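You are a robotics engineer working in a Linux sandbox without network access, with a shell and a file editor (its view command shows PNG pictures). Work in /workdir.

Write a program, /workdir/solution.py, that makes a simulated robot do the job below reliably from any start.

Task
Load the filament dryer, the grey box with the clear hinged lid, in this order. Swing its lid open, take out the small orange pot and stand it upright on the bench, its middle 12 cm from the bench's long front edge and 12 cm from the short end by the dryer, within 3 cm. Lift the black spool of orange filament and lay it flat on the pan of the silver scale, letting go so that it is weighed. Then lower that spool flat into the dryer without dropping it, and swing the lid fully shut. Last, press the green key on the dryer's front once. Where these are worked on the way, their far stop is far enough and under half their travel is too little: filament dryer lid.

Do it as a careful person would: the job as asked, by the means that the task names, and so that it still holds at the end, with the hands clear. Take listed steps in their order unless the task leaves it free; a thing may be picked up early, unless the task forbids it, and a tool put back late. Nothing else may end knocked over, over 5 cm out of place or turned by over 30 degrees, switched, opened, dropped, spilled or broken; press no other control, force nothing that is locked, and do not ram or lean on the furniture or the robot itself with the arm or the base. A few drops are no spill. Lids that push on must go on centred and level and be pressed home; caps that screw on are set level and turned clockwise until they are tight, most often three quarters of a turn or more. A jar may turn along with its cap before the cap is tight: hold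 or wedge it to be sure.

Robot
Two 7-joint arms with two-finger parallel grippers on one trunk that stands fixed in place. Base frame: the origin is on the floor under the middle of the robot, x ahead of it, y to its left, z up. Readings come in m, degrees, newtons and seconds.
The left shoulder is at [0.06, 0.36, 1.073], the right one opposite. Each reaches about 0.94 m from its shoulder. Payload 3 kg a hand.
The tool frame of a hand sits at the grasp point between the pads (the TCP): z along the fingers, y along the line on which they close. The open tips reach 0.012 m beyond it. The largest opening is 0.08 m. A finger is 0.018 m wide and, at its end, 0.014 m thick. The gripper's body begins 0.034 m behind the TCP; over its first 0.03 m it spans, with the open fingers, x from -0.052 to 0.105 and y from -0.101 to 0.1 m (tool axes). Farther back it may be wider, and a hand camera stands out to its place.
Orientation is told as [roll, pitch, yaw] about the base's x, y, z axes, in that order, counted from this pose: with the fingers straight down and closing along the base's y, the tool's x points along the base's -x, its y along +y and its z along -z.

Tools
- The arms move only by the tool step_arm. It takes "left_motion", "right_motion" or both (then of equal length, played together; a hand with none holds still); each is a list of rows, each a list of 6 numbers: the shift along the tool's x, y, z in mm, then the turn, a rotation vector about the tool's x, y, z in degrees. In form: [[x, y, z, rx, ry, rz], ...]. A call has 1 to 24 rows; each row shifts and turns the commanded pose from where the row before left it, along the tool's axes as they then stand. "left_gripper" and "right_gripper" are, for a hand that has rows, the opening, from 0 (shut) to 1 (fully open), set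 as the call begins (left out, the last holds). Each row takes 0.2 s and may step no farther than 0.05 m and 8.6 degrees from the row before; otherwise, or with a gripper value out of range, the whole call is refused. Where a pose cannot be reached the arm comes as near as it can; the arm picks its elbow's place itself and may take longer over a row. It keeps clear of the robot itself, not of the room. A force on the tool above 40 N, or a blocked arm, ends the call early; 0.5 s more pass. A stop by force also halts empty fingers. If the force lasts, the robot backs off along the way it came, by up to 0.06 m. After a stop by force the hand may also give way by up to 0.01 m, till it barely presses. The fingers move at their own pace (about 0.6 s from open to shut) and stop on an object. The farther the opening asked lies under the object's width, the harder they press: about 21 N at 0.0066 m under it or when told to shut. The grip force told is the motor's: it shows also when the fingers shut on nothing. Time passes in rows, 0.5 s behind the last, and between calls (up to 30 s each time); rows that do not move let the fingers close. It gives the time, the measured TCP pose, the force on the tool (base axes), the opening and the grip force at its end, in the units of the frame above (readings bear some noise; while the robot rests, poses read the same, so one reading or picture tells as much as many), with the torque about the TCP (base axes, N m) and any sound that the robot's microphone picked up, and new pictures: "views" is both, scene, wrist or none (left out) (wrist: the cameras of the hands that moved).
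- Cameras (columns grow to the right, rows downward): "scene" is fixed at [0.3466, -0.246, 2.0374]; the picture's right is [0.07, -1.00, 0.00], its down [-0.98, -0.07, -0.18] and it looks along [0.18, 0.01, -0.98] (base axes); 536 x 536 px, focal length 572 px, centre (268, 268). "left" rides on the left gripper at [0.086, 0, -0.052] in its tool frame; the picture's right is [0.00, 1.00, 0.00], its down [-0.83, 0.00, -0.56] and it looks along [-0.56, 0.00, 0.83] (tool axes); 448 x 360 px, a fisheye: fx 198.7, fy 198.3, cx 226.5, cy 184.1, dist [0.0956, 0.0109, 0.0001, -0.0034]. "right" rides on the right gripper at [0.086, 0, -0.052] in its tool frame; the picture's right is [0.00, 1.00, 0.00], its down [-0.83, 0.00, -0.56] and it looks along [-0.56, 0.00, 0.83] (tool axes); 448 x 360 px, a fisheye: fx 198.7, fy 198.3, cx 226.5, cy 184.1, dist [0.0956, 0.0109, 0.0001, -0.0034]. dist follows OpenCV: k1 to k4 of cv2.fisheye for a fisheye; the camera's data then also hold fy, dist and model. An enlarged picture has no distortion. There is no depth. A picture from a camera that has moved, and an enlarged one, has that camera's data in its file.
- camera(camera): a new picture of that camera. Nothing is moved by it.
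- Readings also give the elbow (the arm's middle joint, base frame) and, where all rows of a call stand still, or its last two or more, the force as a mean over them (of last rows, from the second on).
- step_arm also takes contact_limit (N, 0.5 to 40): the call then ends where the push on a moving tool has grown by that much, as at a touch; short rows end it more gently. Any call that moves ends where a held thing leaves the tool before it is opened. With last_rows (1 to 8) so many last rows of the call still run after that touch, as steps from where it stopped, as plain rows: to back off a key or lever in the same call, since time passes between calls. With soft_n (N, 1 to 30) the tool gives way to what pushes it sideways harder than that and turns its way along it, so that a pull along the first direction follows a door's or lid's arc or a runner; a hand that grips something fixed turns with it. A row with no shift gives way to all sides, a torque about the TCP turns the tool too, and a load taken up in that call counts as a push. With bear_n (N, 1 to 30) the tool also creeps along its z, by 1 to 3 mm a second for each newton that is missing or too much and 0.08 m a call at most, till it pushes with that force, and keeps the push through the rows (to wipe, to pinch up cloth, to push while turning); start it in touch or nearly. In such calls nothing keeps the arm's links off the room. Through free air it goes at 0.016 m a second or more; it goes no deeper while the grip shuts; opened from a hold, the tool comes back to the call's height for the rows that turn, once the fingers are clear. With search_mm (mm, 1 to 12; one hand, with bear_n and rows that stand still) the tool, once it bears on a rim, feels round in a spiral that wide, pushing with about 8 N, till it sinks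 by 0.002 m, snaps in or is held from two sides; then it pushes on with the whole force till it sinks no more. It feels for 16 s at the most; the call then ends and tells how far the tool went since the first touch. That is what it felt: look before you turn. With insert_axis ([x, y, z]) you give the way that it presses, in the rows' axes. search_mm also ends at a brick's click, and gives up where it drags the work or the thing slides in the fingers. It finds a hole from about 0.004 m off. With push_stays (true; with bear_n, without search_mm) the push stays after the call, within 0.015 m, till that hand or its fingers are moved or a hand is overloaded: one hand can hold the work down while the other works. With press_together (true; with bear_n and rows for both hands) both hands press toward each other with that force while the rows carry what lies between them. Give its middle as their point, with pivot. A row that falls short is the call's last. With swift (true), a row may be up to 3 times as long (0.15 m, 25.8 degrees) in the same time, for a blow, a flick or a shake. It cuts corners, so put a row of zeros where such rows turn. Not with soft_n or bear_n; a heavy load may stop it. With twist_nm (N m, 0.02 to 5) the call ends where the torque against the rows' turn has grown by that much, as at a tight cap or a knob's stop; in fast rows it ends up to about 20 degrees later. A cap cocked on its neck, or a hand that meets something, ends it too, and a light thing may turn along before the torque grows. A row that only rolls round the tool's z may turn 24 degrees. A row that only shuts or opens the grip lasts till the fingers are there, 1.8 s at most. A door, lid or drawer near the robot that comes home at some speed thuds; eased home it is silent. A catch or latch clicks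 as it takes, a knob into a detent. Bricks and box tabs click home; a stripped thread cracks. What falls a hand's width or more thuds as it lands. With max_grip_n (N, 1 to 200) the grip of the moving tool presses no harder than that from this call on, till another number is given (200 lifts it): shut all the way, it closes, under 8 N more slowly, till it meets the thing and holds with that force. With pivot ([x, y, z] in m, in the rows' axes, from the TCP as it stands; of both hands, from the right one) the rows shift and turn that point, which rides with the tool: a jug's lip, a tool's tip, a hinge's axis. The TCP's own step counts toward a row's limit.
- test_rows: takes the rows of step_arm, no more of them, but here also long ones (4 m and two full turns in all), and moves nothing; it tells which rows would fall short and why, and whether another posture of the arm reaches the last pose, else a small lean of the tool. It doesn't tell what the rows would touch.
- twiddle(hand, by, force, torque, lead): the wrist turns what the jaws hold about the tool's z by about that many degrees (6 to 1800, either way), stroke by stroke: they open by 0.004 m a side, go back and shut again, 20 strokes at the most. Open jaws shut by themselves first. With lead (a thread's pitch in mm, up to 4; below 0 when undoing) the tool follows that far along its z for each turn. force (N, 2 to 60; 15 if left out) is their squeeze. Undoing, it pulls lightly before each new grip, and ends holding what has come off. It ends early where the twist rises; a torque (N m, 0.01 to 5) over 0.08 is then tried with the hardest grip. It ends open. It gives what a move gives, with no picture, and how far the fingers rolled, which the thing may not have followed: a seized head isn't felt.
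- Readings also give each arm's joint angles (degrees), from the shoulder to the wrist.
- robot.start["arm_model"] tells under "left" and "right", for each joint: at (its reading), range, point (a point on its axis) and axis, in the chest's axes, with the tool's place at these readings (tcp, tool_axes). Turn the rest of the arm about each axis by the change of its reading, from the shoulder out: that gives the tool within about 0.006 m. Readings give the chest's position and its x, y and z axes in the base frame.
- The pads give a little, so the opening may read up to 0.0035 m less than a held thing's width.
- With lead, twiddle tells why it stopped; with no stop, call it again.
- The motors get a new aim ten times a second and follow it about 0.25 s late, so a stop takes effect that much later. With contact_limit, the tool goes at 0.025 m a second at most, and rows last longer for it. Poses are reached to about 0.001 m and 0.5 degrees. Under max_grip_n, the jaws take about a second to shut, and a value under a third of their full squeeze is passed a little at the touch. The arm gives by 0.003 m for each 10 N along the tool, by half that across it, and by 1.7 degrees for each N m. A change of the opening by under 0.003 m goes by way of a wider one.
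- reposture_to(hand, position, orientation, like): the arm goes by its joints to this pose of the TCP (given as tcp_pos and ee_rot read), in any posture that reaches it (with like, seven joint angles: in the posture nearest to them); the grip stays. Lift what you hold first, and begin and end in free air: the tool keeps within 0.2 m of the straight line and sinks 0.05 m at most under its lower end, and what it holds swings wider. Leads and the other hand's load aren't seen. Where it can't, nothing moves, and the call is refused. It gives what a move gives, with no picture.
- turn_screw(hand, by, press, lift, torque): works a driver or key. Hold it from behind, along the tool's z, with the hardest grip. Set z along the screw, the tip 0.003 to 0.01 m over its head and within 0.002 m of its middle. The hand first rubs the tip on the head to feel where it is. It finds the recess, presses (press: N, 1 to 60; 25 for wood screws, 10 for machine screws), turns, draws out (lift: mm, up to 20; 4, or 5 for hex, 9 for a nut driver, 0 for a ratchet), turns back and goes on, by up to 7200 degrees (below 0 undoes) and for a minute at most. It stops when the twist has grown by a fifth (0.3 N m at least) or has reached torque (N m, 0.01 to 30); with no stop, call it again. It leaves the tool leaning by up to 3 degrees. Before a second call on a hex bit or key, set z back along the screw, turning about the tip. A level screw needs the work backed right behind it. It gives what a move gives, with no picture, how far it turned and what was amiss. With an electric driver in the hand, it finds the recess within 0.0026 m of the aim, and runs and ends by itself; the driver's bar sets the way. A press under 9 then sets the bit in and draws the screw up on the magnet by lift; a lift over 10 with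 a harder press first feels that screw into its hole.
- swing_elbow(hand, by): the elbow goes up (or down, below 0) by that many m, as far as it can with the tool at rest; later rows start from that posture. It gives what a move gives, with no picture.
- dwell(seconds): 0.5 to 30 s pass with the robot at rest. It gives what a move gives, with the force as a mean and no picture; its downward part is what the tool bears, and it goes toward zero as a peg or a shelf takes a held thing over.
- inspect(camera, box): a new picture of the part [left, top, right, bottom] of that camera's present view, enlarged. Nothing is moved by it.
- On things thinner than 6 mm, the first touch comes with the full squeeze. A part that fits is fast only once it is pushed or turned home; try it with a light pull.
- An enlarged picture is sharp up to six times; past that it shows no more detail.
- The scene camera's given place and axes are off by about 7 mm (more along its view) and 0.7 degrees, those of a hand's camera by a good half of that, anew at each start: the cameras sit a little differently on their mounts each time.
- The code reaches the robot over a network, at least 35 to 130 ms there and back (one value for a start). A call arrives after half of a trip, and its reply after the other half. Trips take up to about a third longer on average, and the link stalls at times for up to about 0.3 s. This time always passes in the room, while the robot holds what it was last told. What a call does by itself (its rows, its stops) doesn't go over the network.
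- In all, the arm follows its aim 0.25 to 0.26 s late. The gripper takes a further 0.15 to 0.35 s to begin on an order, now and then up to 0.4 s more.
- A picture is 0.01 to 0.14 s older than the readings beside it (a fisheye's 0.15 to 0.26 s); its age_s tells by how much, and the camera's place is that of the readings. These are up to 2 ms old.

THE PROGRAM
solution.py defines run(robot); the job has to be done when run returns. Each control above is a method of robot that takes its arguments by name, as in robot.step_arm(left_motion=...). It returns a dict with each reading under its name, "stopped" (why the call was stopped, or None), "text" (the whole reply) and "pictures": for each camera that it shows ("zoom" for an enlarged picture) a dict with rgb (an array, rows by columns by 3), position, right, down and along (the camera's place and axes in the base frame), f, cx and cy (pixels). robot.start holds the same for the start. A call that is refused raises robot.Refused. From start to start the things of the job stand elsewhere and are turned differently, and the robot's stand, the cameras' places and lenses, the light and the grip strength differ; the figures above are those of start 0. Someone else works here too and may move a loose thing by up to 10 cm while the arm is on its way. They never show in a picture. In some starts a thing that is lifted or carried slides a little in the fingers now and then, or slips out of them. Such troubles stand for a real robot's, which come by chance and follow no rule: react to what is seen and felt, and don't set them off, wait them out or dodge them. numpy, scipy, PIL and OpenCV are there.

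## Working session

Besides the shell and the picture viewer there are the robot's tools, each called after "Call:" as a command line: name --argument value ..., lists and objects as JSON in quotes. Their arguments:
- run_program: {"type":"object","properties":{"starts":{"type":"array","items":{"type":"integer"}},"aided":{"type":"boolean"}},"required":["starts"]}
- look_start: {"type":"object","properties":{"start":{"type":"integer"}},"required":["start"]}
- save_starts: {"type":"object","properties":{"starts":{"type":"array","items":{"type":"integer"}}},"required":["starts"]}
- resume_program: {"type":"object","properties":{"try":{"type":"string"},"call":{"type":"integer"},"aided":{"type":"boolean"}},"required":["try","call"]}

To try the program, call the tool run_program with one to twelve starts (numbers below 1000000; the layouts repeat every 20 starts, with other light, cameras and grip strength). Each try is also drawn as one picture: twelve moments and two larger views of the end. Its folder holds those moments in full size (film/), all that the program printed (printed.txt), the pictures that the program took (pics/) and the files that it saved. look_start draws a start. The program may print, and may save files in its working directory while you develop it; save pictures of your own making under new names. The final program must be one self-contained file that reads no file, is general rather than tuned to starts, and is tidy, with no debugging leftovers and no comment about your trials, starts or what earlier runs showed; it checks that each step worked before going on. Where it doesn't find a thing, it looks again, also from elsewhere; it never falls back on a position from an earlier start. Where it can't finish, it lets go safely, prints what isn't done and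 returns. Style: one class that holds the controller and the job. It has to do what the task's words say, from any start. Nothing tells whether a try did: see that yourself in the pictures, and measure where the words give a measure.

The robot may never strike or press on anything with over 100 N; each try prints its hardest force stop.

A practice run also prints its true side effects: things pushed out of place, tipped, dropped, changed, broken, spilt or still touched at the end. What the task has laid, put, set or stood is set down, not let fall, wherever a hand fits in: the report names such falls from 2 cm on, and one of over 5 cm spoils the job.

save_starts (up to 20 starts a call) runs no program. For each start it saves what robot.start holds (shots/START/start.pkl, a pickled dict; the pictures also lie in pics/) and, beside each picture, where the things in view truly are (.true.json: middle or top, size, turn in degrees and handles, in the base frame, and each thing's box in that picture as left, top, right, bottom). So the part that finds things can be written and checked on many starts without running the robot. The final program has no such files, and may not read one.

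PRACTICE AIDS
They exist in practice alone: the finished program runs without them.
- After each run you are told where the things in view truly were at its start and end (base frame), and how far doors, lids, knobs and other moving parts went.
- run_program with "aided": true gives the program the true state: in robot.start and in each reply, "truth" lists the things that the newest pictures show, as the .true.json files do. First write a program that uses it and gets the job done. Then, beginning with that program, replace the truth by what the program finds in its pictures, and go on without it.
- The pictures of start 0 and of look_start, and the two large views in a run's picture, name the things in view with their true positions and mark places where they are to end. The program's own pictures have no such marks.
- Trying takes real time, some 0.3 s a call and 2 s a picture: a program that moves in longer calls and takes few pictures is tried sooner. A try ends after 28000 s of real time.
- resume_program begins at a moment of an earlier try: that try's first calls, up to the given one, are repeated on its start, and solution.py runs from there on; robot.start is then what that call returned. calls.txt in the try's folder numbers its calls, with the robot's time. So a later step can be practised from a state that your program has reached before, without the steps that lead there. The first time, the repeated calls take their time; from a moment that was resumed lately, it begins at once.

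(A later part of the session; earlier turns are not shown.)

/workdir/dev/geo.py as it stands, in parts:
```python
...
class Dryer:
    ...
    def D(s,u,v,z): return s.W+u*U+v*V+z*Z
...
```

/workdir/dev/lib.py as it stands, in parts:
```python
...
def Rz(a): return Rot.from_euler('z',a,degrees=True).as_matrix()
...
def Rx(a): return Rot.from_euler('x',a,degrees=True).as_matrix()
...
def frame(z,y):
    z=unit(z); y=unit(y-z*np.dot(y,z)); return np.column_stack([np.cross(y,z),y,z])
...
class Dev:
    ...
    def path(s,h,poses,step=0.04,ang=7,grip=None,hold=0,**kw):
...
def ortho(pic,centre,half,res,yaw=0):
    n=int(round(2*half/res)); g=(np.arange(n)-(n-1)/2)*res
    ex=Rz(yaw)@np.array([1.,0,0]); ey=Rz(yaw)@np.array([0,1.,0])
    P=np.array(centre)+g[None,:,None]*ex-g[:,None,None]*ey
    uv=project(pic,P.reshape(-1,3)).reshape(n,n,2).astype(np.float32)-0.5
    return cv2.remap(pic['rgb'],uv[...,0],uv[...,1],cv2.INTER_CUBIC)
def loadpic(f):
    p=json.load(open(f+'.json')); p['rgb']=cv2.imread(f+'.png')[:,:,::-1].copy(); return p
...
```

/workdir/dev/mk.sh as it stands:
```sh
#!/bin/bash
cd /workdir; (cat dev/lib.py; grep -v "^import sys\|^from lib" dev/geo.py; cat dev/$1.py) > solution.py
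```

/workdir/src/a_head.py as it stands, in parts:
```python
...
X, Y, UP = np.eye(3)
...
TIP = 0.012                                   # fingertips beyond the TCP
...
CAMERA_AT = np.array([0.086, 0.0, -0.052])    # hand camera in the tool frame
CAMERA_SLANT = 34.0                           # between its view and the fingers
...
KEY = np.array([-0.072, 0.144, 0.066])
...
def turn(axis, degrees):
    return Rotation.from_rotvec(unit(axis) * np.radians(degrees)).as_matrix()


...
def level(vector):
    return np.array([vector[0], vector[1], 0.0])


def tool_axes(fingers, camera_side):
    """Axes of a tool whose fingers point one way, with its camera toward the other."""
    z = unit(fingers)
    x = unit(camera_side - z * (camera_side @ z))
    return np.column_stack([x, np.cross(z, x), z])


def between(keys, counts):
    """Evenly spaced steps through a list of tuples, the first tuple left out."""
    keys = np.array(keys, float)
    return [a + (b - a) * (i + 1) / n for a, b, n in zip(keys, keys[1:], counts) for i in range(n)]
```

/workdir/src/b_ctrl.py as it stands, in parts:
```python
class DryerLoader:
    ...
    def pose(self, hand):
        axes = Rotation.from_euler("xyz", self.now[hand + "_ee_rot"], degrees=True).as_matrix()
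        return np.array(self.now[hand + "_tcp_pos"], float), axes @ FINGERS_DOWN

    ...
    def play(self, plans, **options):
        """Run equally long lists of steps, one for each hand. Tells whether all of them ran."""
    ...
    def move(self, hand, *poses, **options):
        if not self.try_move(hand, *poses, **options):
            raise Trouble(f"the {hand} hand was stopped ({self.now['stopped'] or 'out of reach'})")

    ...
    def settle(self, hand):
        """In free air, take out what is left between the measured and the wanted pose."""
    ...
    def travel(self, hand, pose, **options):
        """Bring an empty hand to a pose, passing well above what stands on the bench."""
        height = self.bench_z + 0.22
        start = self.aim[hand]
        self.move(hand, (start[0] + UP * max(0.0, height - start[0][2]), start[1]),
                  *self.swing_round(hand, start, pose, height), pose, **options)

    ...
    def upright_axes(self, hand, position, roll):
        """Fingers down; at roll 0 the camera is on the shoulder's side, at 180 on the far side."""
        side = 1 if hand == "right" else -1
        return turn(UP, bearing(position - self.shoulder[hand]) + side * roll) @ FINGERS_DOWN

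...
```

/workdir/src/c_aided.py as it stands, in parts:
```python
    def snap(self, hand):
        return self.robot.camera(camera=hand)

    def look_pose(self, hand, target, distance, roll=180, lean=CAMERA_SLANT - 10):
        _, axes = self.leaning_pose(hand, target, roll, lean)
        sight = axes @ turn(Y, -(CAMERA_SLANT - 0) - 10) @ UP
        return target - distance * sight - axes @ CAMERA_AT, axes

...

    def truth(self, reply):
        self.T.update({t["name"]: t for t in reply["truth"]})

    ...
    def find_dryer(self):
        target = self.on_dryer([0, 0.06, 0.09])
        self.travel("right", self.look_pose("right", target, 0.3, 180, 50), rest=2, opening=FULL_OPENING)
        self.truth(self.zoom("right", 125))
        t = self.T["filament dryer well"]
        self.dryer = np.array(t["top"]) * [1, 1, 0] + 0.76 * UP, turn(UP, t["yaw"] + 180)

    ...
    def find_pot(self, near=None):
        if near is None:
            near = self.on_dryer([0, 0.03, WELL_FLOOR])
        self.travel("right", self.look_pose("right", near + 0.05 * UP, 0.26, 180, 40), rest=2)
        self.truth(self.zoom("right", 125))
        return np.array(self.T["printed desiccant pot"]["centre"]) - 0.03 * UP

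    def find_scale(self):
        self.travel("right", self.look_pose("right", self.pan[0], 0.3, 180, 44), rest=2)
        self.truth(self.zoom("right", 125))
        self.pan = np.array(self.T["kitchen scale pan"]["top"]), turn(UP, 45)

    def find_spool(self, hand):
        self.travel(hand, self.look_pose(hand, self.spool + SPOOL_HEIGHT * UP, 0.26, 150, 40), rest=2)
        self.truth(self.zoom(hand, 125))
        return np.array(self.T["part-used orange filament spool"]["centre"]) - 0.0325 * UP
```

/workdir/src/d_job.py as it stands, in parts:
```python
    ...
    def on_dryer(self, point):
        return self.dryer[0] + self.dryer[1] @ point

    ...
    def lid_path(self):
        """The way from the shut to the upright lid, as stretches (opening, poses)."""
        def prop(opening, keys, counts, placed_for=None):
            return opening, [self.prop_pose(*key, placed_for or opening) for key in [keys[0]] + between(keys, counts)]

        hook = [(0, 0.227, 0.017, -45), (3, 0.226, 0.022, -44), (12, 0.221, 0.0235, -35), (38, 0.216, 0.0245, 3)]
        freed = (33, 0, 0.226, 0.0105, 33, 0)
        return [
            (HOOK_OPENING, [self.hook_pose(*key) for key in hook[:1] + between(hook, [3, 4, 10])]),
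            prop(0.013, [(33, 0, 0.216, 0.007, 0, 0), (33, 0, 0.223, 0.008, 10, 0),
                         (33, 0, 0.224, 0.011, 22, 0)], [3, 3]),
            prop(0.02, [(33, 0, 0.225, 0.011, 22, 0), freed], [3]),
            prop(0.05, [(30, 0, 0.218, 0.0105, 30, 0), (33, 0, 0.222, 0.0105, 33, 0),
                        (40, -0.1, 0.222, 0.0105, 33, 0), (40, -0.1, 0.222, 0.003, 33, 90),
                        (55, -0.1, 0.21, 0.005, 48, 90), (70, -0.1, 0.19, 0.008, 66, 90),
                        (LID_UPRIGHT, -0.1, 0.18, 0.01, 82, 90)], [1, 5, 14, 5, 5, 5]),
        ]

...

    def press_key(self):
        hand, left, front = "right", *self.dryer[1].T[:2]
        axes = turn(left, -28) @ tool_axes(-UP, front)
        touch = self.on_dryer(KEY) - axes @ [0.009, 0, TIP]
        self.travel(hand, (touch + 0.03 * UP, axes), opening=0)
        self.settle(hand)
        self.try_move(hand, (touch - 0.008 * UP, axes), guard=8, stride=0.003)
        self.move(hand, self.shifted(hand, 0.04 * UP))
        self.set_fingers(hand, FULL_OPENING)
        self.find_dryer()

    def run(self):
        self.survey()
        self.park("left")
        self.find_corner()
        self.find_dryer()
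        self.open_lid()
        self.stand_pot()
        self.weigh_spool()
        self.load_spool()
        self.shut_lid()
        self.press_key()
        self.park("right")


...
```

```bash
cd /workdir; cat > dev/e25.py <<'E'
def run(robot):
    d=Dev(robot); h='right'
    show=d.show; d.show=lambda *a:None
    O=np.array([0.905,-0.438,0.76]); D=Rz(45); key=O+D@[-0.072,0.144,0.066]
    def axes(t,roll=0): return D@Rx(-t)@frame([0,0,-1.],np.cross([0,0,-1.],[0,1.,0]))@Rz(roll)
    rng=np.random.default_rng(0); ref=[]; prev=[True]
    def state():
        pic=robot.camera(camera='right')['pictures']['right']
        im=ortho(pic,O+D@[0.035,0.144,0.061],0.045,0.001,45)[...,0].astype(np.float32)
        if not ref: ref.append(im[35:55,12:78].copy()); prev[0]=True
        s=cv2.matchTemplate(im,ref[0],cv2.TM_CCOEFF_NORMED).max(); off=s>0.8
        t='T' if off!=prev[0] else '-'; prev[0]=off
        return t+('' if s>0.88 or s<0.7 else '?')
    def trial(name,R,pt,op,fn,n=14):
        out=[]
        d.move(h,key-R@pt+Z*0.05,R,grip=op/0.08,hold=3)
        if not ref: state()
        for i in range(n):
            t=key-R@pt+np.append(rng.normal(0,0.0012,2),0)
            d.move(h,t+Z*0.01,R,hold=1)
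            l=fn(t,R); z=(d.pose(h)[0]-t)[2]*1000
            m=d.move(h,t+Z*0.05,R,step=0.03,hold=2)
            out.append(f"{l['text'].count('click')}+{m['text'].count('click')}{'S' if l['stopped'] else ''}{state()}")
        print(name,' '.join(out),f"z{z:.1f} F{np.round(l['right_ft_force'],0)}")
    R=axes(36); s=np.sign((D.T@R[:,1])[0]); pt=[0.009,s*0.027,0.012]
    trial('plain1',R,pt,0.04,lambda t,R:d.move(h,t-Z*0.005,R,step=0.001))
    trial('soft1',R,pt,0.04,lambda t,R:d.move(h,t-Z*0.005,R,step=0.001,soft_n=1))
    def bear(t,R):
        d.move(h,t+Z*0.002,R,step=0.002)
        return d.path(h,[(d.cmd[h][0],R)]*8,bear_n=3,insert_axis=[float(v) for v in R.T@-Z])
    try: trial('bear3',R,pt,0.04,bear)
    except robot.Refused as e: print(e)
E
sh dev/mk.sh e25
```

```text
(no output)
```

Call:
resume_program --try "014_start13" --call 122

```text
start 13: the program ran to its end; ended at 516 s after 186 calls; force stops 2, the hardest at 40 N; side effects: none; picture: runs/024_start13/film.png
truly, at the start (base frame, m): filament dryer lid middle [0.901, -0.434, 0.879], turned to -0.0 degrees (shut 0.0, open 100.0); printed desiccant pot middle [0.877, -0.41, 0.824], turned -135.0 degrees; bench front strip top [1.004, 0.552, 0.76], turned -135.0 degrees; part-used orange filament spool middle [0.604, 0.195, 0.792], turned 139.0 degrees; kitchen scale pan top [0.819, -0.041, 0.778], turned -135.0 degrees; filament dryer well top [0.905, -0.438, 0.794], turned -135.0 degrees; filament dryer key middle [0.752, -0.387, 0.823], slid to -0.0 (shut 0.0, open 0.003)
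truly, at the end (base frame, m): filament dryer lid middle [0.901, -0.434, 0.879], turned to -0.0 degrees (shut 0.0, open 100.0); printed desiccant pot middle [0.41, -0.028, 0.79], turned -88.0 degrees; part-used orange filament spool middle [0.908, -0.436, 0.826], turned 90.0 degrees; kitchen scale pan top [0.819, -0.041, 0.778], turned -135.0 degrees; filament dryer key middle [0.752, -0.387, 0.823], slid to -0.0 (shut 0.0, open 0.003); marker pen cap middle [0.703, -0.329, 0.769], turned 51.0 degrees; marker pen middle [0.737, -0.287, 0.769], turned 51.0 degrees; filament dryer middle [0.891, -0.424, 0.812], turned -135.0 degrees; printed bracket middle [0.845, -0.223, 0.78], turned -84.0 degrees; cleaning cloth middle [0.587, -0.212, 0.763], its own corners [[0.58, -0.104, 0.761], [0.575, -0.109, 0.763], [0.579, -0.111, 0.764], [0.583, -0.111, 0.766]], 27% lying open; printed bracket middle [0.909, -0.173, 0.78], turned -101.0 degrees; filament dryer cord middle [1.077, -0.48, 0.791]; printed knob middle [0.658, -0.064, 0.772], turned -33.0 degrees; printed gear middle [0.962, -0.113, 0.768], turned -118.0 degrees; kitchen scale middle [0.806, -0.028, 0.769], turned -135.0 degrees; parts bin middle [1.11, -0.29, 0.822], turned -135.0 degrees
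truly, parts that move: filament dryer lid turns from 0 (shut) to 100 (open) degrees: -0 at the start, -0 to -0 on the way, -0 at the end; filament dryer key slides from 0 (shut) to 3 (open) mm: -0 at the start, -0 to 3.1 on the way, -0 at the end; kitchen scale tare button slides from 0 (shut) to 2 (open) mm: -0 at the start, -0 to -0 on the way, -0 at the end
plain1 2+0- 1+0T 2+0T 1+0T 1+0- 2+0- 1+0T 1+0T 1+0T 1+0T 1+0T 1+0T 0+0- 0+0T z-5.0 F[-11.   1.  31.]
soft1 0+0T 0+0T 0+0- 0+0T 0+0T 0+0- 0+0- 0+0- 0+0T 0+0T 1+0- 0+0T 1+0ST 1+0T z-3.6 F[-0. -2.  4.]
bear3 1+0- 1+0- 1+0- 1+0- 1+0- 1+0- 1+0- 1+0- 1+0- 1+0- 1+0- 1+0- 1+0- 1+0- z-3.2 F[1. 0. 2.]
```

```bash
cd /workdir; python3 - <<'E'
import sys,glob; sys.path.insert(0,'dev')
from lib import *
O=np.array([0.905,-0.438,0.76]); D=Rz(45)
ims=[]
for r in ('022','024'):
  for f in sorted(glob.glob(f'runs/{r}_start13/pics/*.png')):
    n=int(f.split('/')[-1][:3])
    if n<152: continue
    p=loadpic(f[:-4]); 
    im=ortho(p,O+D@[0.0,0.144,0.061],0.1,0.001,45)[70:130,:,::-1].copy(); cv2.putText(im,f.split('/')[-1][:3],(2,12),0,0.4,(0,255,255)); ims.append(im)
  while len(ims)%8: ims.append(ims[0]*0)
cv2.imwrite('/tmp/s.png',np.vstack([np.hstack(ims[i:i+8]) for i in range(0,len(ims),8)]))
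E
```

```text
(no output)
```

View /tmp/s.png

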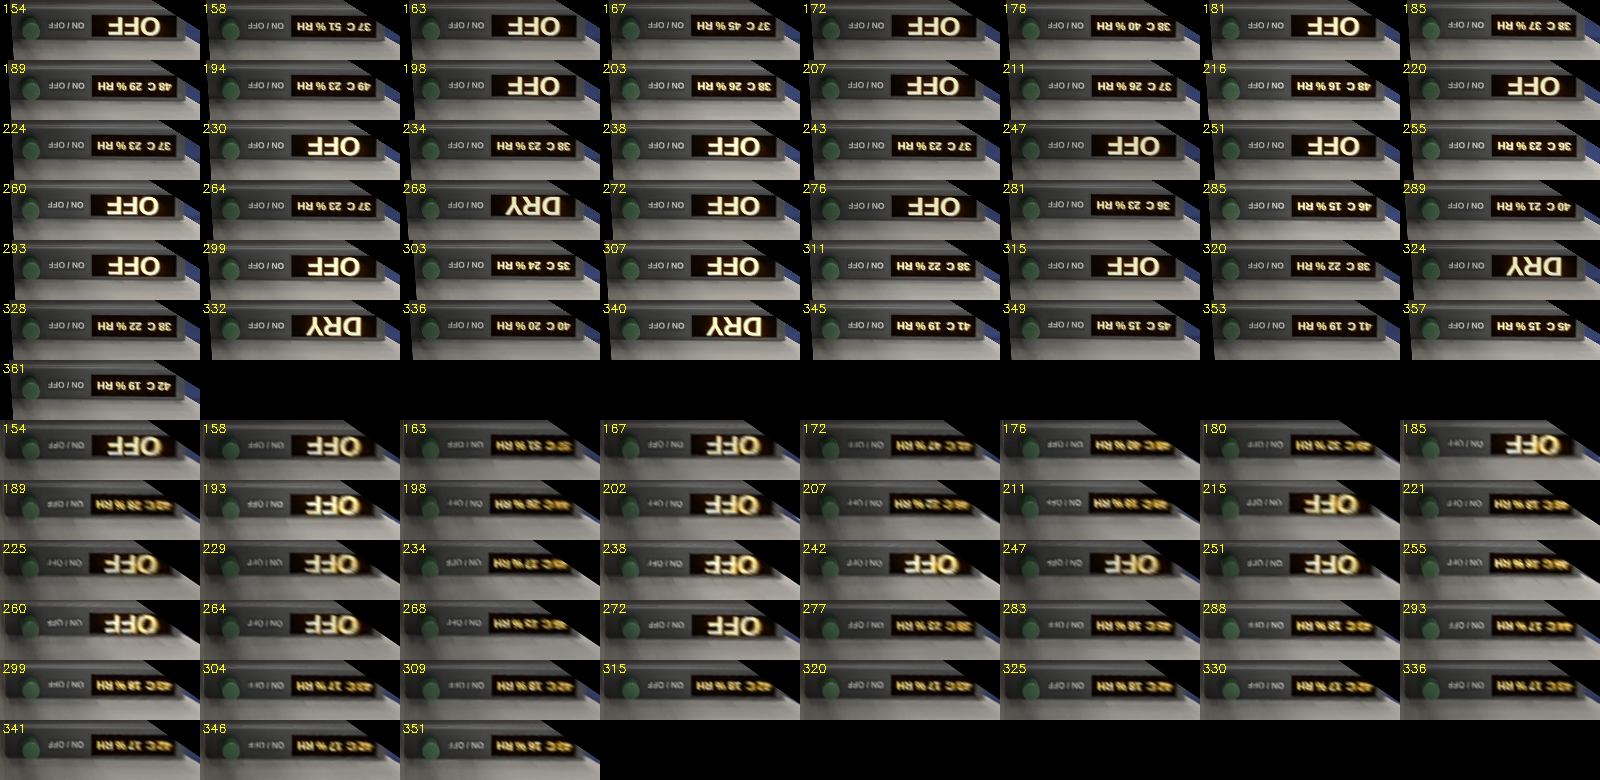

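```bash
cd /workdir; cat > dev/e25.py <<'E'
def run(robot):
    d=Dev(robot); h='right'
    show=d.show; d.show=lambda *a:None
    O=np.array([0.905,-0.438,0.76]); D=Rz(45); key=O+D@[-0.072,0.144,0.066]
    def axes(t,roll=0): return D@Rx(-t)@frame([0,0,-1.],np.cross([0,0,-1.],[0,1.,0]))@Rz(roll)
    rng=np.random.default_rng(0); ref=[]; prev=[True]
    def state():
        pic=robot.camera(camera='right')['pictures']['right']
        im=ortho(pic,O+D@[0.035,0.144,0.061],0.045,0.001,45)[...,0].astype(np.float32)
        if not ref: ref.append(im[35:55,12:78].copy()); prev[0]=True
        s=cv2.matchTemplate(im,ref[0],cv2.TM_CCOEFF_NORMED).max(); off=s>0.8
        t='T' if off!=prev[0] else '-'; prev[0]=off
        if off: robot.dwell(seconds=30)
        return t+('' if s>0.88 or s<0.7 else '?')
    def trial(name,R,pt,op,fn,n=20):
        out=[]
        d.move(h,key-R@pt+Z*0.05,R,grip=op/0.08,hold=3)
        if not ref: state()
        for i in range(n):
            t=key-R@pt+np.append(rng.normal(0,0.0012,2),0)+D@[-0.002,0.002,0]
            d.move(h,t+Z*0.004,R,hold=1,step=0.02); p0=d.pose(h)[0]
            l=fn(t,R); z=D.T@(d.pose(h)[0]-t)*1000
            m=d.move(h,t+Z*0.05,R,step=0.03,hold=2); d.cmd[h]=d.pose(h)
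            out.append(f"{l['text'].count('click')}+{m['text'].count('click')}{'S' if l['stopped'] else ''}{state()}")
        print(name,' '.join(out),f"z{z.round(1)} F{np.round(l['right_ft_force'],0)}"); print([x for x in l['text'].split('\n') if not x.startswith(('left','right','chest'))])
    R=axes(40); s=-np.sign((D.T@R[:,1])[0]); pt=[0.009,s*0.027,0.012]
    def bear(n,rows):
        return lambda t,R: d.path(h,[(d.cmd[h][0],R)]*rows,bear_n=n,insert_axis=[float(v) for v in R.T@-Z])
    trial('bear3',R,pt,0.04,bear(3,6))
    trial('bear6',R,pt,0.04,bear(6,6))
E
sh dev/mk.sh e25
```

```text
(no output)
```

Call:
resume_program --try "014_start13" --call 122

```text
start 13: the program ran to its end; ended at 1074 s after 184 calls; force stops 0; side effects: none; picture: runs/025_start13/film.png
truly, at the start (base frame, m): filament dryer lid middle [0.901, -0.434, 0.879], turned to -0.0 degrees (shut 0.0, open 100.0); printed desiccant pot middle [0.877, -0.41, 0.824], turned -135.0 degrees; bench front strip top [1.004, 0.552, 0.76], turned -135.0 degrees; part-used orange filament spool middle [0.604, 0.195, 0.792], turned 139.0 degrees; kitchen scale pan top [0.819, -0.041, 0.778], turned -135.0 degrees; filament dryer well top [0.905, -0.438, 0.794], turned -135.0 degrees; filament dryer key middle [0.752, -0.387, 0.823], slid to -0.0 (shut 0.0, open 0.003)
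truly, at the end (base frame, m): filament dryer lid middle [0.901, -0.434, 0.879], turned to -0.0 degrees (shut 0.0, open 100.0); printed desiccant pot middle [0.41, -0.028, 0.79], turned -88.0 degrees; part-used orange filament spool middle [0.908, -0.436, 0.826], turned 90.0 degrees; kitchen scale pan top [0.819, -0.041, 0.778], turned -135.0 degrees; filament dryer key middle [0.752, -0.387, 0.823], slid to -0.0 (shut 0.0, open 0.003); marker pen cap middle [0.703, -0.329, 0.769], turned 51.0 degrees; marker pen middle [0.737, -0.287, 0.769], turned 51.0 degrees; filament dryer middle [0.891, -0.424, 0.812], turned -135.0 degrees; printed bracket middle [0.845, -0.223, 0.78], turned -84.0 degrees; cleaning cloth middle [0.587, -0.212, 0.763], its own corners [[0.58, -0.104, 0.761], [0.575, -0.109, 0.763], [0.579, -0.111, 0.764], [0.583, -0.111, 0.766]], 27% lying open; printed bracket middle [0.909, -0.173, 0.78], turned -101.0 degrees; printed gear middle [0.962, -0.113, 0.768], turned -118.0 degrees; printed knob middle [0.658, -0.064, 0.772], turned -33.0 degrees; filament dryer cord middle [1.077, -0.48, 0.791]; kitchen scale middle [0.806, -0.028, 0.769], turned -135.0 degrees; parts bin middle [1.11, -0.29, 0.822], turned -135.0 degrees
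truly, parts that move: filament dryer lid turns from 0 (shut) to 100 (open) degrees: -0 at the start, -0 to -0 on the way, -0 at the end; filament dryer key slides from 0 (shut) to 3 (open) mm: -0 at the start, -0 to 3 on the way, -0 at the end
bear3 1+0T 1+0T 1+0T 1+0T 1+0T 1+0T 1+0T 1+0T 1+0T 1+0T 1+0T 1+0T 1+0T 0+0T 1+0T 1+0T 1+0T 1+0T 1+0T 1+0T z[-0.4  0.9 -2.2] F[ 0. -0.  1.]
['time_s: 643.3', 'heard: click']
bear6 1+0T 1+0T 1+0T 1+0T 1+0T 1+0T 1+0T 1+0T 1+0T 1+0T 1+0T 1+0T 1+0T 1+0T 1+0T 1+0T 1+0T 1+0T 1+0T 1+0T z[ 1.8 -0.4 -3.9] F[-0.  0.  6.]
['time_s: 1041.9', 'heard: click']
```

```bash
cd /workdir; python3 - <<'E'
s=open('src/d_job.py').read()
a=s.index('    def press_key(self):'); b=s.index('    def run(self):')
s=s[:a]+'''    def press_key(self):
        hand, opening, left, front = "right", 0.04, *self.dryer[1].T[:2]
        axes = turn(left, -40) @ tool_axes(-UP, front)
        touch = self.on_dryer(KEY + [-0.002, 0.002, 0]) - axes @ [0.009, 0, TIP] + left * (opening / 2 + 0.007)
        self.travel(hand, (touch + 0.05 * UP, axes), opening=opening, rest=2)
        self.settle(hand)
        self.snap(hand)
        self.move(hand, (touch + 0.005 * UP, axes), guard=4)
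        self.play({hand: [self.aim[hand]] * 7}, bear_n=6, insert_axis=(axes.T @ -UP).tolist())
        self.aim[hand] = self.pose(hand)
        self.move(hand, (touch + 0.05 * UP, axes), stride=0.03, rest=2)
        self.snap(hand)
        self.find_dryer()

'''+s[b:]
s=s.replace("hook = [(0, 0.227, 0.017, -45), (3, 0.226, 0.022, -44), (12, 0.221, 0.0235, -35), (38, 0.216, 0.0245, 3)]","hook = [(0, 0.227, 0.017, -45), (3, 0.226, 0.022, -44), (12, 0.221, 0.0235, -35), (38, 0.216, 0.0245, 3)]").replace("between(hook, [3, 4, 10])","between(hook, [9, 5, 10])")
open('src/d_job.py','w').write(s)
s=open('src/c_aided.py').read()
a=s.index('    def look_pose'); b=s.index('    def truth')
s=s[:a]+'''    def look_pose(self, hand, target, distance, slant=12, roll=155):
        wanted = turn(np.cross(level(target - self.shoulder[hand]), UP), slant) @ -UP
        axes = self.upright_axes(hand, target, roll)
        sight = axes @ turn(Y, 14 - CAMERA_SLANT) @ UP
        axes = turn(np.cross(sight, wanted), np.degrees(np.arccos(sight @ wanted))) @ axes
        return target - distance * wanted - axes @ CAMERA_AT, axes

    def zoom(self, hand, half):
        u, v = 226, 136
        self.snap(hand)
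        return self.robot.inspect(camera=hand, box=[u - half, v - half, u + half, v + half])

'''+s[b:]
s=s.replace('self.look_pose("right", target, 0.3, 180, 50)','self.look_pose("right", target, 0.31, 20)').replace("[0, 0.06, 0.09]","[0, 0.03, 0.09]")
s=s.replace('near + 0.05 * UP, 0.26, 180, 40)','near + 0.05 * UP, 0.25, 15)').replace('self.pan[0], 0.3, 180, 44)','self.pan[0], 0.3)').replace('SPOOL_HEIGHT * UP, 0.26, 150, 40)','SPOOL_HEIGHT * UP, 0.26)')
s=s.replace("self.truth(self.zoom(\"right\", 125))","self.truth(self.zoom(\"right\", 120))").replace("self.zoom(hand, 125)","self.zoom(hand, 120)")
open('src/c_aided.py','w').write(s)
E
cd src; cat a_head.py b_ctrl.py c_aided.py d_job.py z_log.py > ../solution.py
```

```text
(no output)
```

Call:
run_program --starts '[9,0,14,19]' --aided true

```text
start 9: the program crashed; ended at 96 s after 46 calls; force stops 0; side effects: none; picture: runs/026_start9/film.png
truly, at the start (base frame, m): filament dryer lid middle [0.901, -0.505, 0.879], turned to -0.0 degrees (shut 0.0, open 100.0); printed desiccant pot middle [0.877, -0.481, 0.824], turned -135.0 degrees; bench front strip top [1.004, 0.481, 0.76], turned -135.0 degrees; part-used orange filament spool middle [0.705, 0.214, 0.792], turned -162.0 degrees; kitchen scale pan top [0.819, -0.112, 0.778], turned -135.0 degrees; filament dryer well top [0.905, -0.509, 0.794], turned -135.0 degrees; filament dryer key middle [0.752, -0.457, 0.823], slid to -0.0 (shut 0.0, open 0.003)
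truly, at the end (base frame, m): filament dryer lid middle [0.995, -0.599, 1.0], turned to 84.0 degrees (shut 0.0, open 100.0); printed desiccant pot middle [0.41, -0.098, 0.79], turned -91.0 degrees; bench front strip top [1.004, 0.481, 0.76], turned -135.0 degrees; part-used orange filament spool middle [0.705, 0.214, 0.792], turned -162.0 degrees; kitchen scale pan top [0.819, -0.112, 0.778], turned -135.0 degrees; filament dryer well top [0.905, -0.509, 0.794], turned -135.0 degrees; filament dryer key middle [0.752, -0.457, 0.823], slid to -0.0 (shut 0.0, open 0.003); cleaning cloth middle [0.587, -0.283, 0.763], its own corners [[0.58, -0.175, 0.761], [0.575, -0.179, 0.763], [0.579, -0.181, 0.764], [0.583, -0.182, 0.766]], 27% lying open; printed knob middle [0.658, -0.134, 0.772], turned -33.0 degrees; kitchen scale tare button middle [0.706, -0.077, 0.779], slid to -0.0 (shut 0.0, open 0.002)
truly, parts that move: filament dryer lid turns from 0 (shut) to 100 (open) degrees: -0 at the start, -0 to 84 on the way, 84 at the end; filament dryer key slides from 0 (shut) to 3 (open) mm: -0 at the start, -0 to -0 on the way, -0 at the end; kitchen scale tare button slides from 0 (shut) to 2 (open) mm: -0 at the start, -0 to -0 on the way, -0 at the end
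Traceback (most recent call last):
  File "solution.py", line 505, in run
    DryerLoader(_Spy(robot)).run()
    ~~~~~~~~~~~~~~~~~~~~~~~~~~~~^^
  File "solution.py", line 471, in run
    self.stand_pot()
    ~~~~~~~~~~~~~~^^
  File "solution.py", line 386, in stand_pot
    self.find_pot(goal)
    ~~~~~~~~~~~~~^^^^^^
  File "solution.py", line 268, in find_pot
    self.travel("right", self.look_pose("right", near + 0.05 * UP, 0.25, 15), rest=2)
    ~~~~~~~~~~~^^^^^^^^^^^^^^^^^^^^^^^^^^^^^^^^^^^^^^^^^^^^^^^^^^^^^^^^^^^^^^^^^^^^^^
  File "solution.py", line 182, in travel
    self.move(hand, (start[0] + UP * max(0.0, height - start[0][2]), start[1]),
    ~~~~~~~~~^^^^^^^^^^^^^^^^^^^^^^^^^^^^^^^^^^^^^^^^^^^^^^^^^^^^^^^^^^^^^^^^^^
  File "solution.py", line 152, in move
    raise Trouble(f"the {hand} hand was stopped ({self.now['stopped'] or 'out of reach'})")
<run_path>.Trouble: the right hand was stopped (out of reach)

start 0: the program crashed; ended at 86 s after 39 calls; force stops 0; side effects: none; picture: runs/026_start0/film.png
truly, at the start (base frame, m): filament dryer lid middle [0.866, -0.47, 0.879], turned to -0.0 degrees (shut 0.0, open 100.0); printed desiccant pot middle [0.842, -0.445, 0.824], turned -135.0 degrees; bench front strip top [0.969, 0.516, 0.76], turned -135.0 degrees; part-used orange filament spool middle [0.543, 0.109, 0.792], turned 171.0 degrees; kitchen scale pan top [0.783, -0.076, 0.778], turned -135.0 degrees; filament dryer well top [0.87, -0.474, 0.794], turned -135.0 degrees; filament dryer key middle [0.716, -0.422, 0.823], slid to -0.0 (shut 0.0, open 0.003)
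truly, at the end (base frame, m): filament dryer lid middle [0.96, -0.564, 1.0], turned to 84.3 degrees (shut 0.0, open 100.0); printed desiccant pot middle [0.375, -0.064, 0.79], turned -85.0 degrees; bench front strip top [0.969, 0.516, 0.76], turned -135.0 degrees; part-used orange filament spool middle [0.543, 0.109, 0.792], turned 171.0 degrees; kitchen scale pan top [0.783, -0.076, 0.778], turned -135.0 degrees; filament dryer well top [0.87, -0.474, 0.794], turned -135.0 degrees; filament dryer key middle [0.716, -0.422, 0.823], slid to -0.0 (shut 0.0, open 0.003); cleaning cloth middle [0.552, -0.247, 0.763], its own corners [[0.545, -0.14, 0.761], [0.54, -0.144, 0.763], [0.543, -0.146, 0.764], [0.548, -0.147, 0.766]], 27% lying open; printed knob middle [0.622, -0.099, 0.772], turned -33.0 degrees; kitchen scale tare button middle [0.671, -0.042, 0.779], slid to -0.0 (shut 0.0, open 0.002)
truly, parts that move: filament dryer lid turns from 0 (shut) to 100 (open) degrees: -0 at the start, -0 to 84.3 on the way, 84.3 at the end; filament dryer key slides from 0 (shut) to 3 (open) mm: -0 at the start, -0 to -0 on the way, -0 at the end; kitchen scale tare button slides from 0 (shut) to 2 (open) mm: -0 at the start, -0 to -0 on the way, -0 at the end
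Traceback (most recent call last):
  File "solution.py", line 505, in run
    DryerLoader(_Spy(robot)).run()
    ~~~~~~~~~~~~~~~~~~~~~~~~~~~~^^
  File "solution.py", line 471, in run
    self.stand_pot()
    ~~~~~~~~~~~~~~^^
  File "solution.py", line 386, in stand_pot
    self.find_pot(goal)
    ~~~~~~~~~~~~~^^^^^^
  File "solution.py", line 268, in find_pot
    self.travel("right", self.look_pose("right", near + 0.05 * UP, 0.25, 15), rest=2)
    ~~~~~~~~~~~^^^^^^^^^^^^^^^^^^^^^^^^^^^^^^^^^^^^^^^^^^^^^^^^^^^^^^^^^^^^^^^^^^^^^^
  File "solution.py", line 182, in travel
    self.move(hand, (start[0] + UP * max(0.0, height - start[0][2]), start[1]),
    ~~~~~~~~~^^^^^^^^^^^^^^^^^^^^^^^^^^^^^^^^^^^^^^^^^^^^^^^^^^^^^^^^^^^^^^^^^^
  File "solution.py", line 152, in move
    raise Trouble(f"the {hand} hand was stopped ({self.now['stopped'] or 'out of reach'})")
<run_path>.Trouble: the right hand was stopped (out of reach)

start 14: the program crashed; ended at 211 s after 109 calls; force stops 0; side effects: dryer lid is still touched; picture: runs/026_start14/film.png
truly, at the start (base frame, m): filament dryer lid middle [0.901, -0.434, 0.879], turned to -0.0 degrees (shut 0.0, open 100.0); printed desiccant pot middle [0.877, -0.41, 0.824], turned -135.0 degrees; bench front strip top [1.004, 0.552, 0.76], turned -135.0 degrees; part-used orange filament spool middle [0.758, 0.337, 0.792], turned -112.0 degrees; kitchen scale pan top [0.819, -0.041, 0.778], turned -135.0 degrees; filament dryer well top [0.905, -0.438, 0.794], turned -135.0 degrees
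truly, at the end (base frame, m): filament dryer lid middle [0.949, -0.482, 0.983], turned to 54.7 degrees (shut 0.0, open 100.0); printed desiccant pot middle [0.41, -0.029, 0.79], turned -87.0 degrees; bench front strip top [1.004, 0.552, 0.76], turned -135.0 degrees; part-used orange filament spool middle [0.907, -0.438, 0.826], turned -166.0 degrees; kitchen scale pan top [0.819, -0.041, 0.778], turned -135.0 degrees; filament dryer well top [0.905, -0.438, 0.794], turned -135.0 degrees; filament dryer key middle [0.752, -0.387, 0.823], slid to -0.0 (shut 0.0, open 0.003); filament dryer middle [0.891, -0.424, 0.812], turned -135.0 degrees; filament dryer plug middle [1.151, -0.458, 0.93], turned -135.0 degrees; filament dryer cord middle [1.077, -0.48, 0.791]; marker pen cap middle [0.703, -0.329, 0.769], turned 51.0 degrees; marker pen middle [0.737, -0.287, 0.769], turned 51.0 degrees; printed bracket middle [0.845, -0.223, 0.78], turned -84.0 degrees; parts bin middle [1.11, -0.29, 0.822], turned -135.0 degrees; printed spacer middle [1.163, -0.357, 0.776], turned -135.0 degrees
truly, parts that move: filament dryer lid turns from 0 (shut) to 100 (open) degrees: -0 at the start, -0 to 84.2 on the way, 54.7 at the end; filament dryer key slides from 0 (shut) to 3 (open) mm: -0 at the start, -0 to -0 on the way, -0 at the end; kitchen scale tare button slides from 0 (shut) to 2 (open) mm: -0 at the start, -0 to -0 on the way, -0 at the end
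Traceback (most recent call last):
  File "solution.py", line 505, in run
    DryerLoader(_Spy(robot)).run()
    ~~~~~~~~~~~~~~~~~~~~~~~~~~~~^^
  File "solution.py", line 474, in run
    self.shut_lid()
    ~~~~~~~~~~~~~^^
  File "solution.py", line 352, in shut_lid
    self.move("right", *[(origin + swing @ (position - origin), swing @ axes) for swing in swings], guard=9)
    ~~~~~~~~~^^^^^^^^^^^^^^^^^^^^^^^^^^^^^^^^^^^^^^^^^^^^^^^^^^^^^^^^^^^^^^^^^^^^^^^^^^^^^^^^^^^^^^^^^^^^^^^
  File "solution.py", line 152, in move
    raise Trouble(f"the {hand} hand was stopped ({self.now['stopped'] or 'out of reach'})")
<run_path>.Trouble: the right hand was stopped (stopped in row 11 (right hand): the force on the tool changed by as much as was asked; the commanded pose now lies on the row's line, as far along as the tool got)

start 19: the program crashed; ended at 50 s after 28 calls; force stops 0; side effects: dryer lid is still touched; picture: runs/026_start19/film.png
truly, at the start (base frame, m): filament dryer lid middle [0.901, -0.434, 0.879], turned to -0.0 degrees (shut 0.0, open 100.0); printed desiccant pot middle [0.877, -0.41, 0.824], turned -135.0 degrees; bench front strip top [1.004, 0.552, 0.76], turned -135.0 degrees; part-used orange filament spool middle [0.74, 0.267, 0.792], turned -141.0 degrees; kitchen scale pan top [0.819, -0.041, 0.778], turned -135.0 degrees; filament dryer well top [0.905, -0.438, 0.794], turned -135.0 degrees
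truly, at the end (base frame, m): filament dryer lid middle [0.925, -0.458, 0.956], turned to 36.4 degrees (shut 0.0, open 100.0); printed desiccant pot middle [0.877, -0.41, 0.824], turned -135.0 degrees; bench front strip top [1.004, 0.552, 0.76], turned -135.0 degrees; part-used orange filament spool middle [0.74, 0.267, 0.792], turned -141.0 degrees; kitchen scale pan top [0.819, -0.041, 0.778], turned -135.0 degrees; filament dryer well top [0.905, -0.438, 0.794], turned -135.0 degrees; filament dryer key middle [0.752, -0.387, 0.823], slid to -0.0 (shut 0.0, open 0.003); filament dryer middle [0.891, -0.424, 0.812], turned -135.0 degrees; marker pen cap middle [0.703, -0.329, 0.769], turned 51.0 degrees; marker pen middle [0.737, -0.287, 0.769], turned 51.0 degrees; filament dryer plug middle [1.151, -0.458, 0.93], turned -135.0 degrees; printed bracket middle [0.845, -0.223, 0.78], turned -84.0 degrees; filament dryer cord middle [1.077, -0.48, 0.791]; printed bracket middle [0.909, -0.173, 0.78], turned -101.0 degrees; parts bin middle [1.11, -0.29, 0.822], turned -135.0 degrees; printed spacer middle [1.163, -0.357, 0.776], turned -135.0 degrees
truly, parts that move: filament dryer lid turns from 0 (shut) to 100 (open) degrees: -0 at the start, -0 to 38.2 on the way, 36.4 at the end; filament dryer key slides from 0 (shut) to 3 (open) mm: -0 at the start, -0 to -0 on the way, -0 at the end; kitchen scale tare button slides from 0 (shut) to 2 (open) mm: -0 at the start, -0 to -0 on the way, -0 at the end
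Traceback (most recent call last):
  File "solution.py", line 505, in run
    DryerLoader(_Spy(robot)).run()
    ~~~~~~~~~~~~~~~~~~~~~~~~~~~~^^
  File "solution.py", line 470, in run
    self.open_lid()
    ~~~~~~~~~~~~~^^
  File "solution.py", line 332, in open_lid
    self.follow_lid(self.lid_path())
    ~~~~~~~~~~~~~~~^^^^^^^^^^^^^^^^^
  File "solution.py", line 324, in follow_lid
    self.move("right", *poses, guard=9)
    ~~~~~~~~~^^^^^^^^^^^^^^^^^^^^^^^^^^
  File "solution.py", line 152, in move
    raise Trouble(f"the {hand} hand was stopped ({self.now['stopped'] or 'out of reach'})")
<run_path>.Trouble: the right hand was stopped (stopped in row 5 (right hand): the force on the tool changed by as much as was asked; the commanded pose now lies on the row's line, as far along as the tool got)
```

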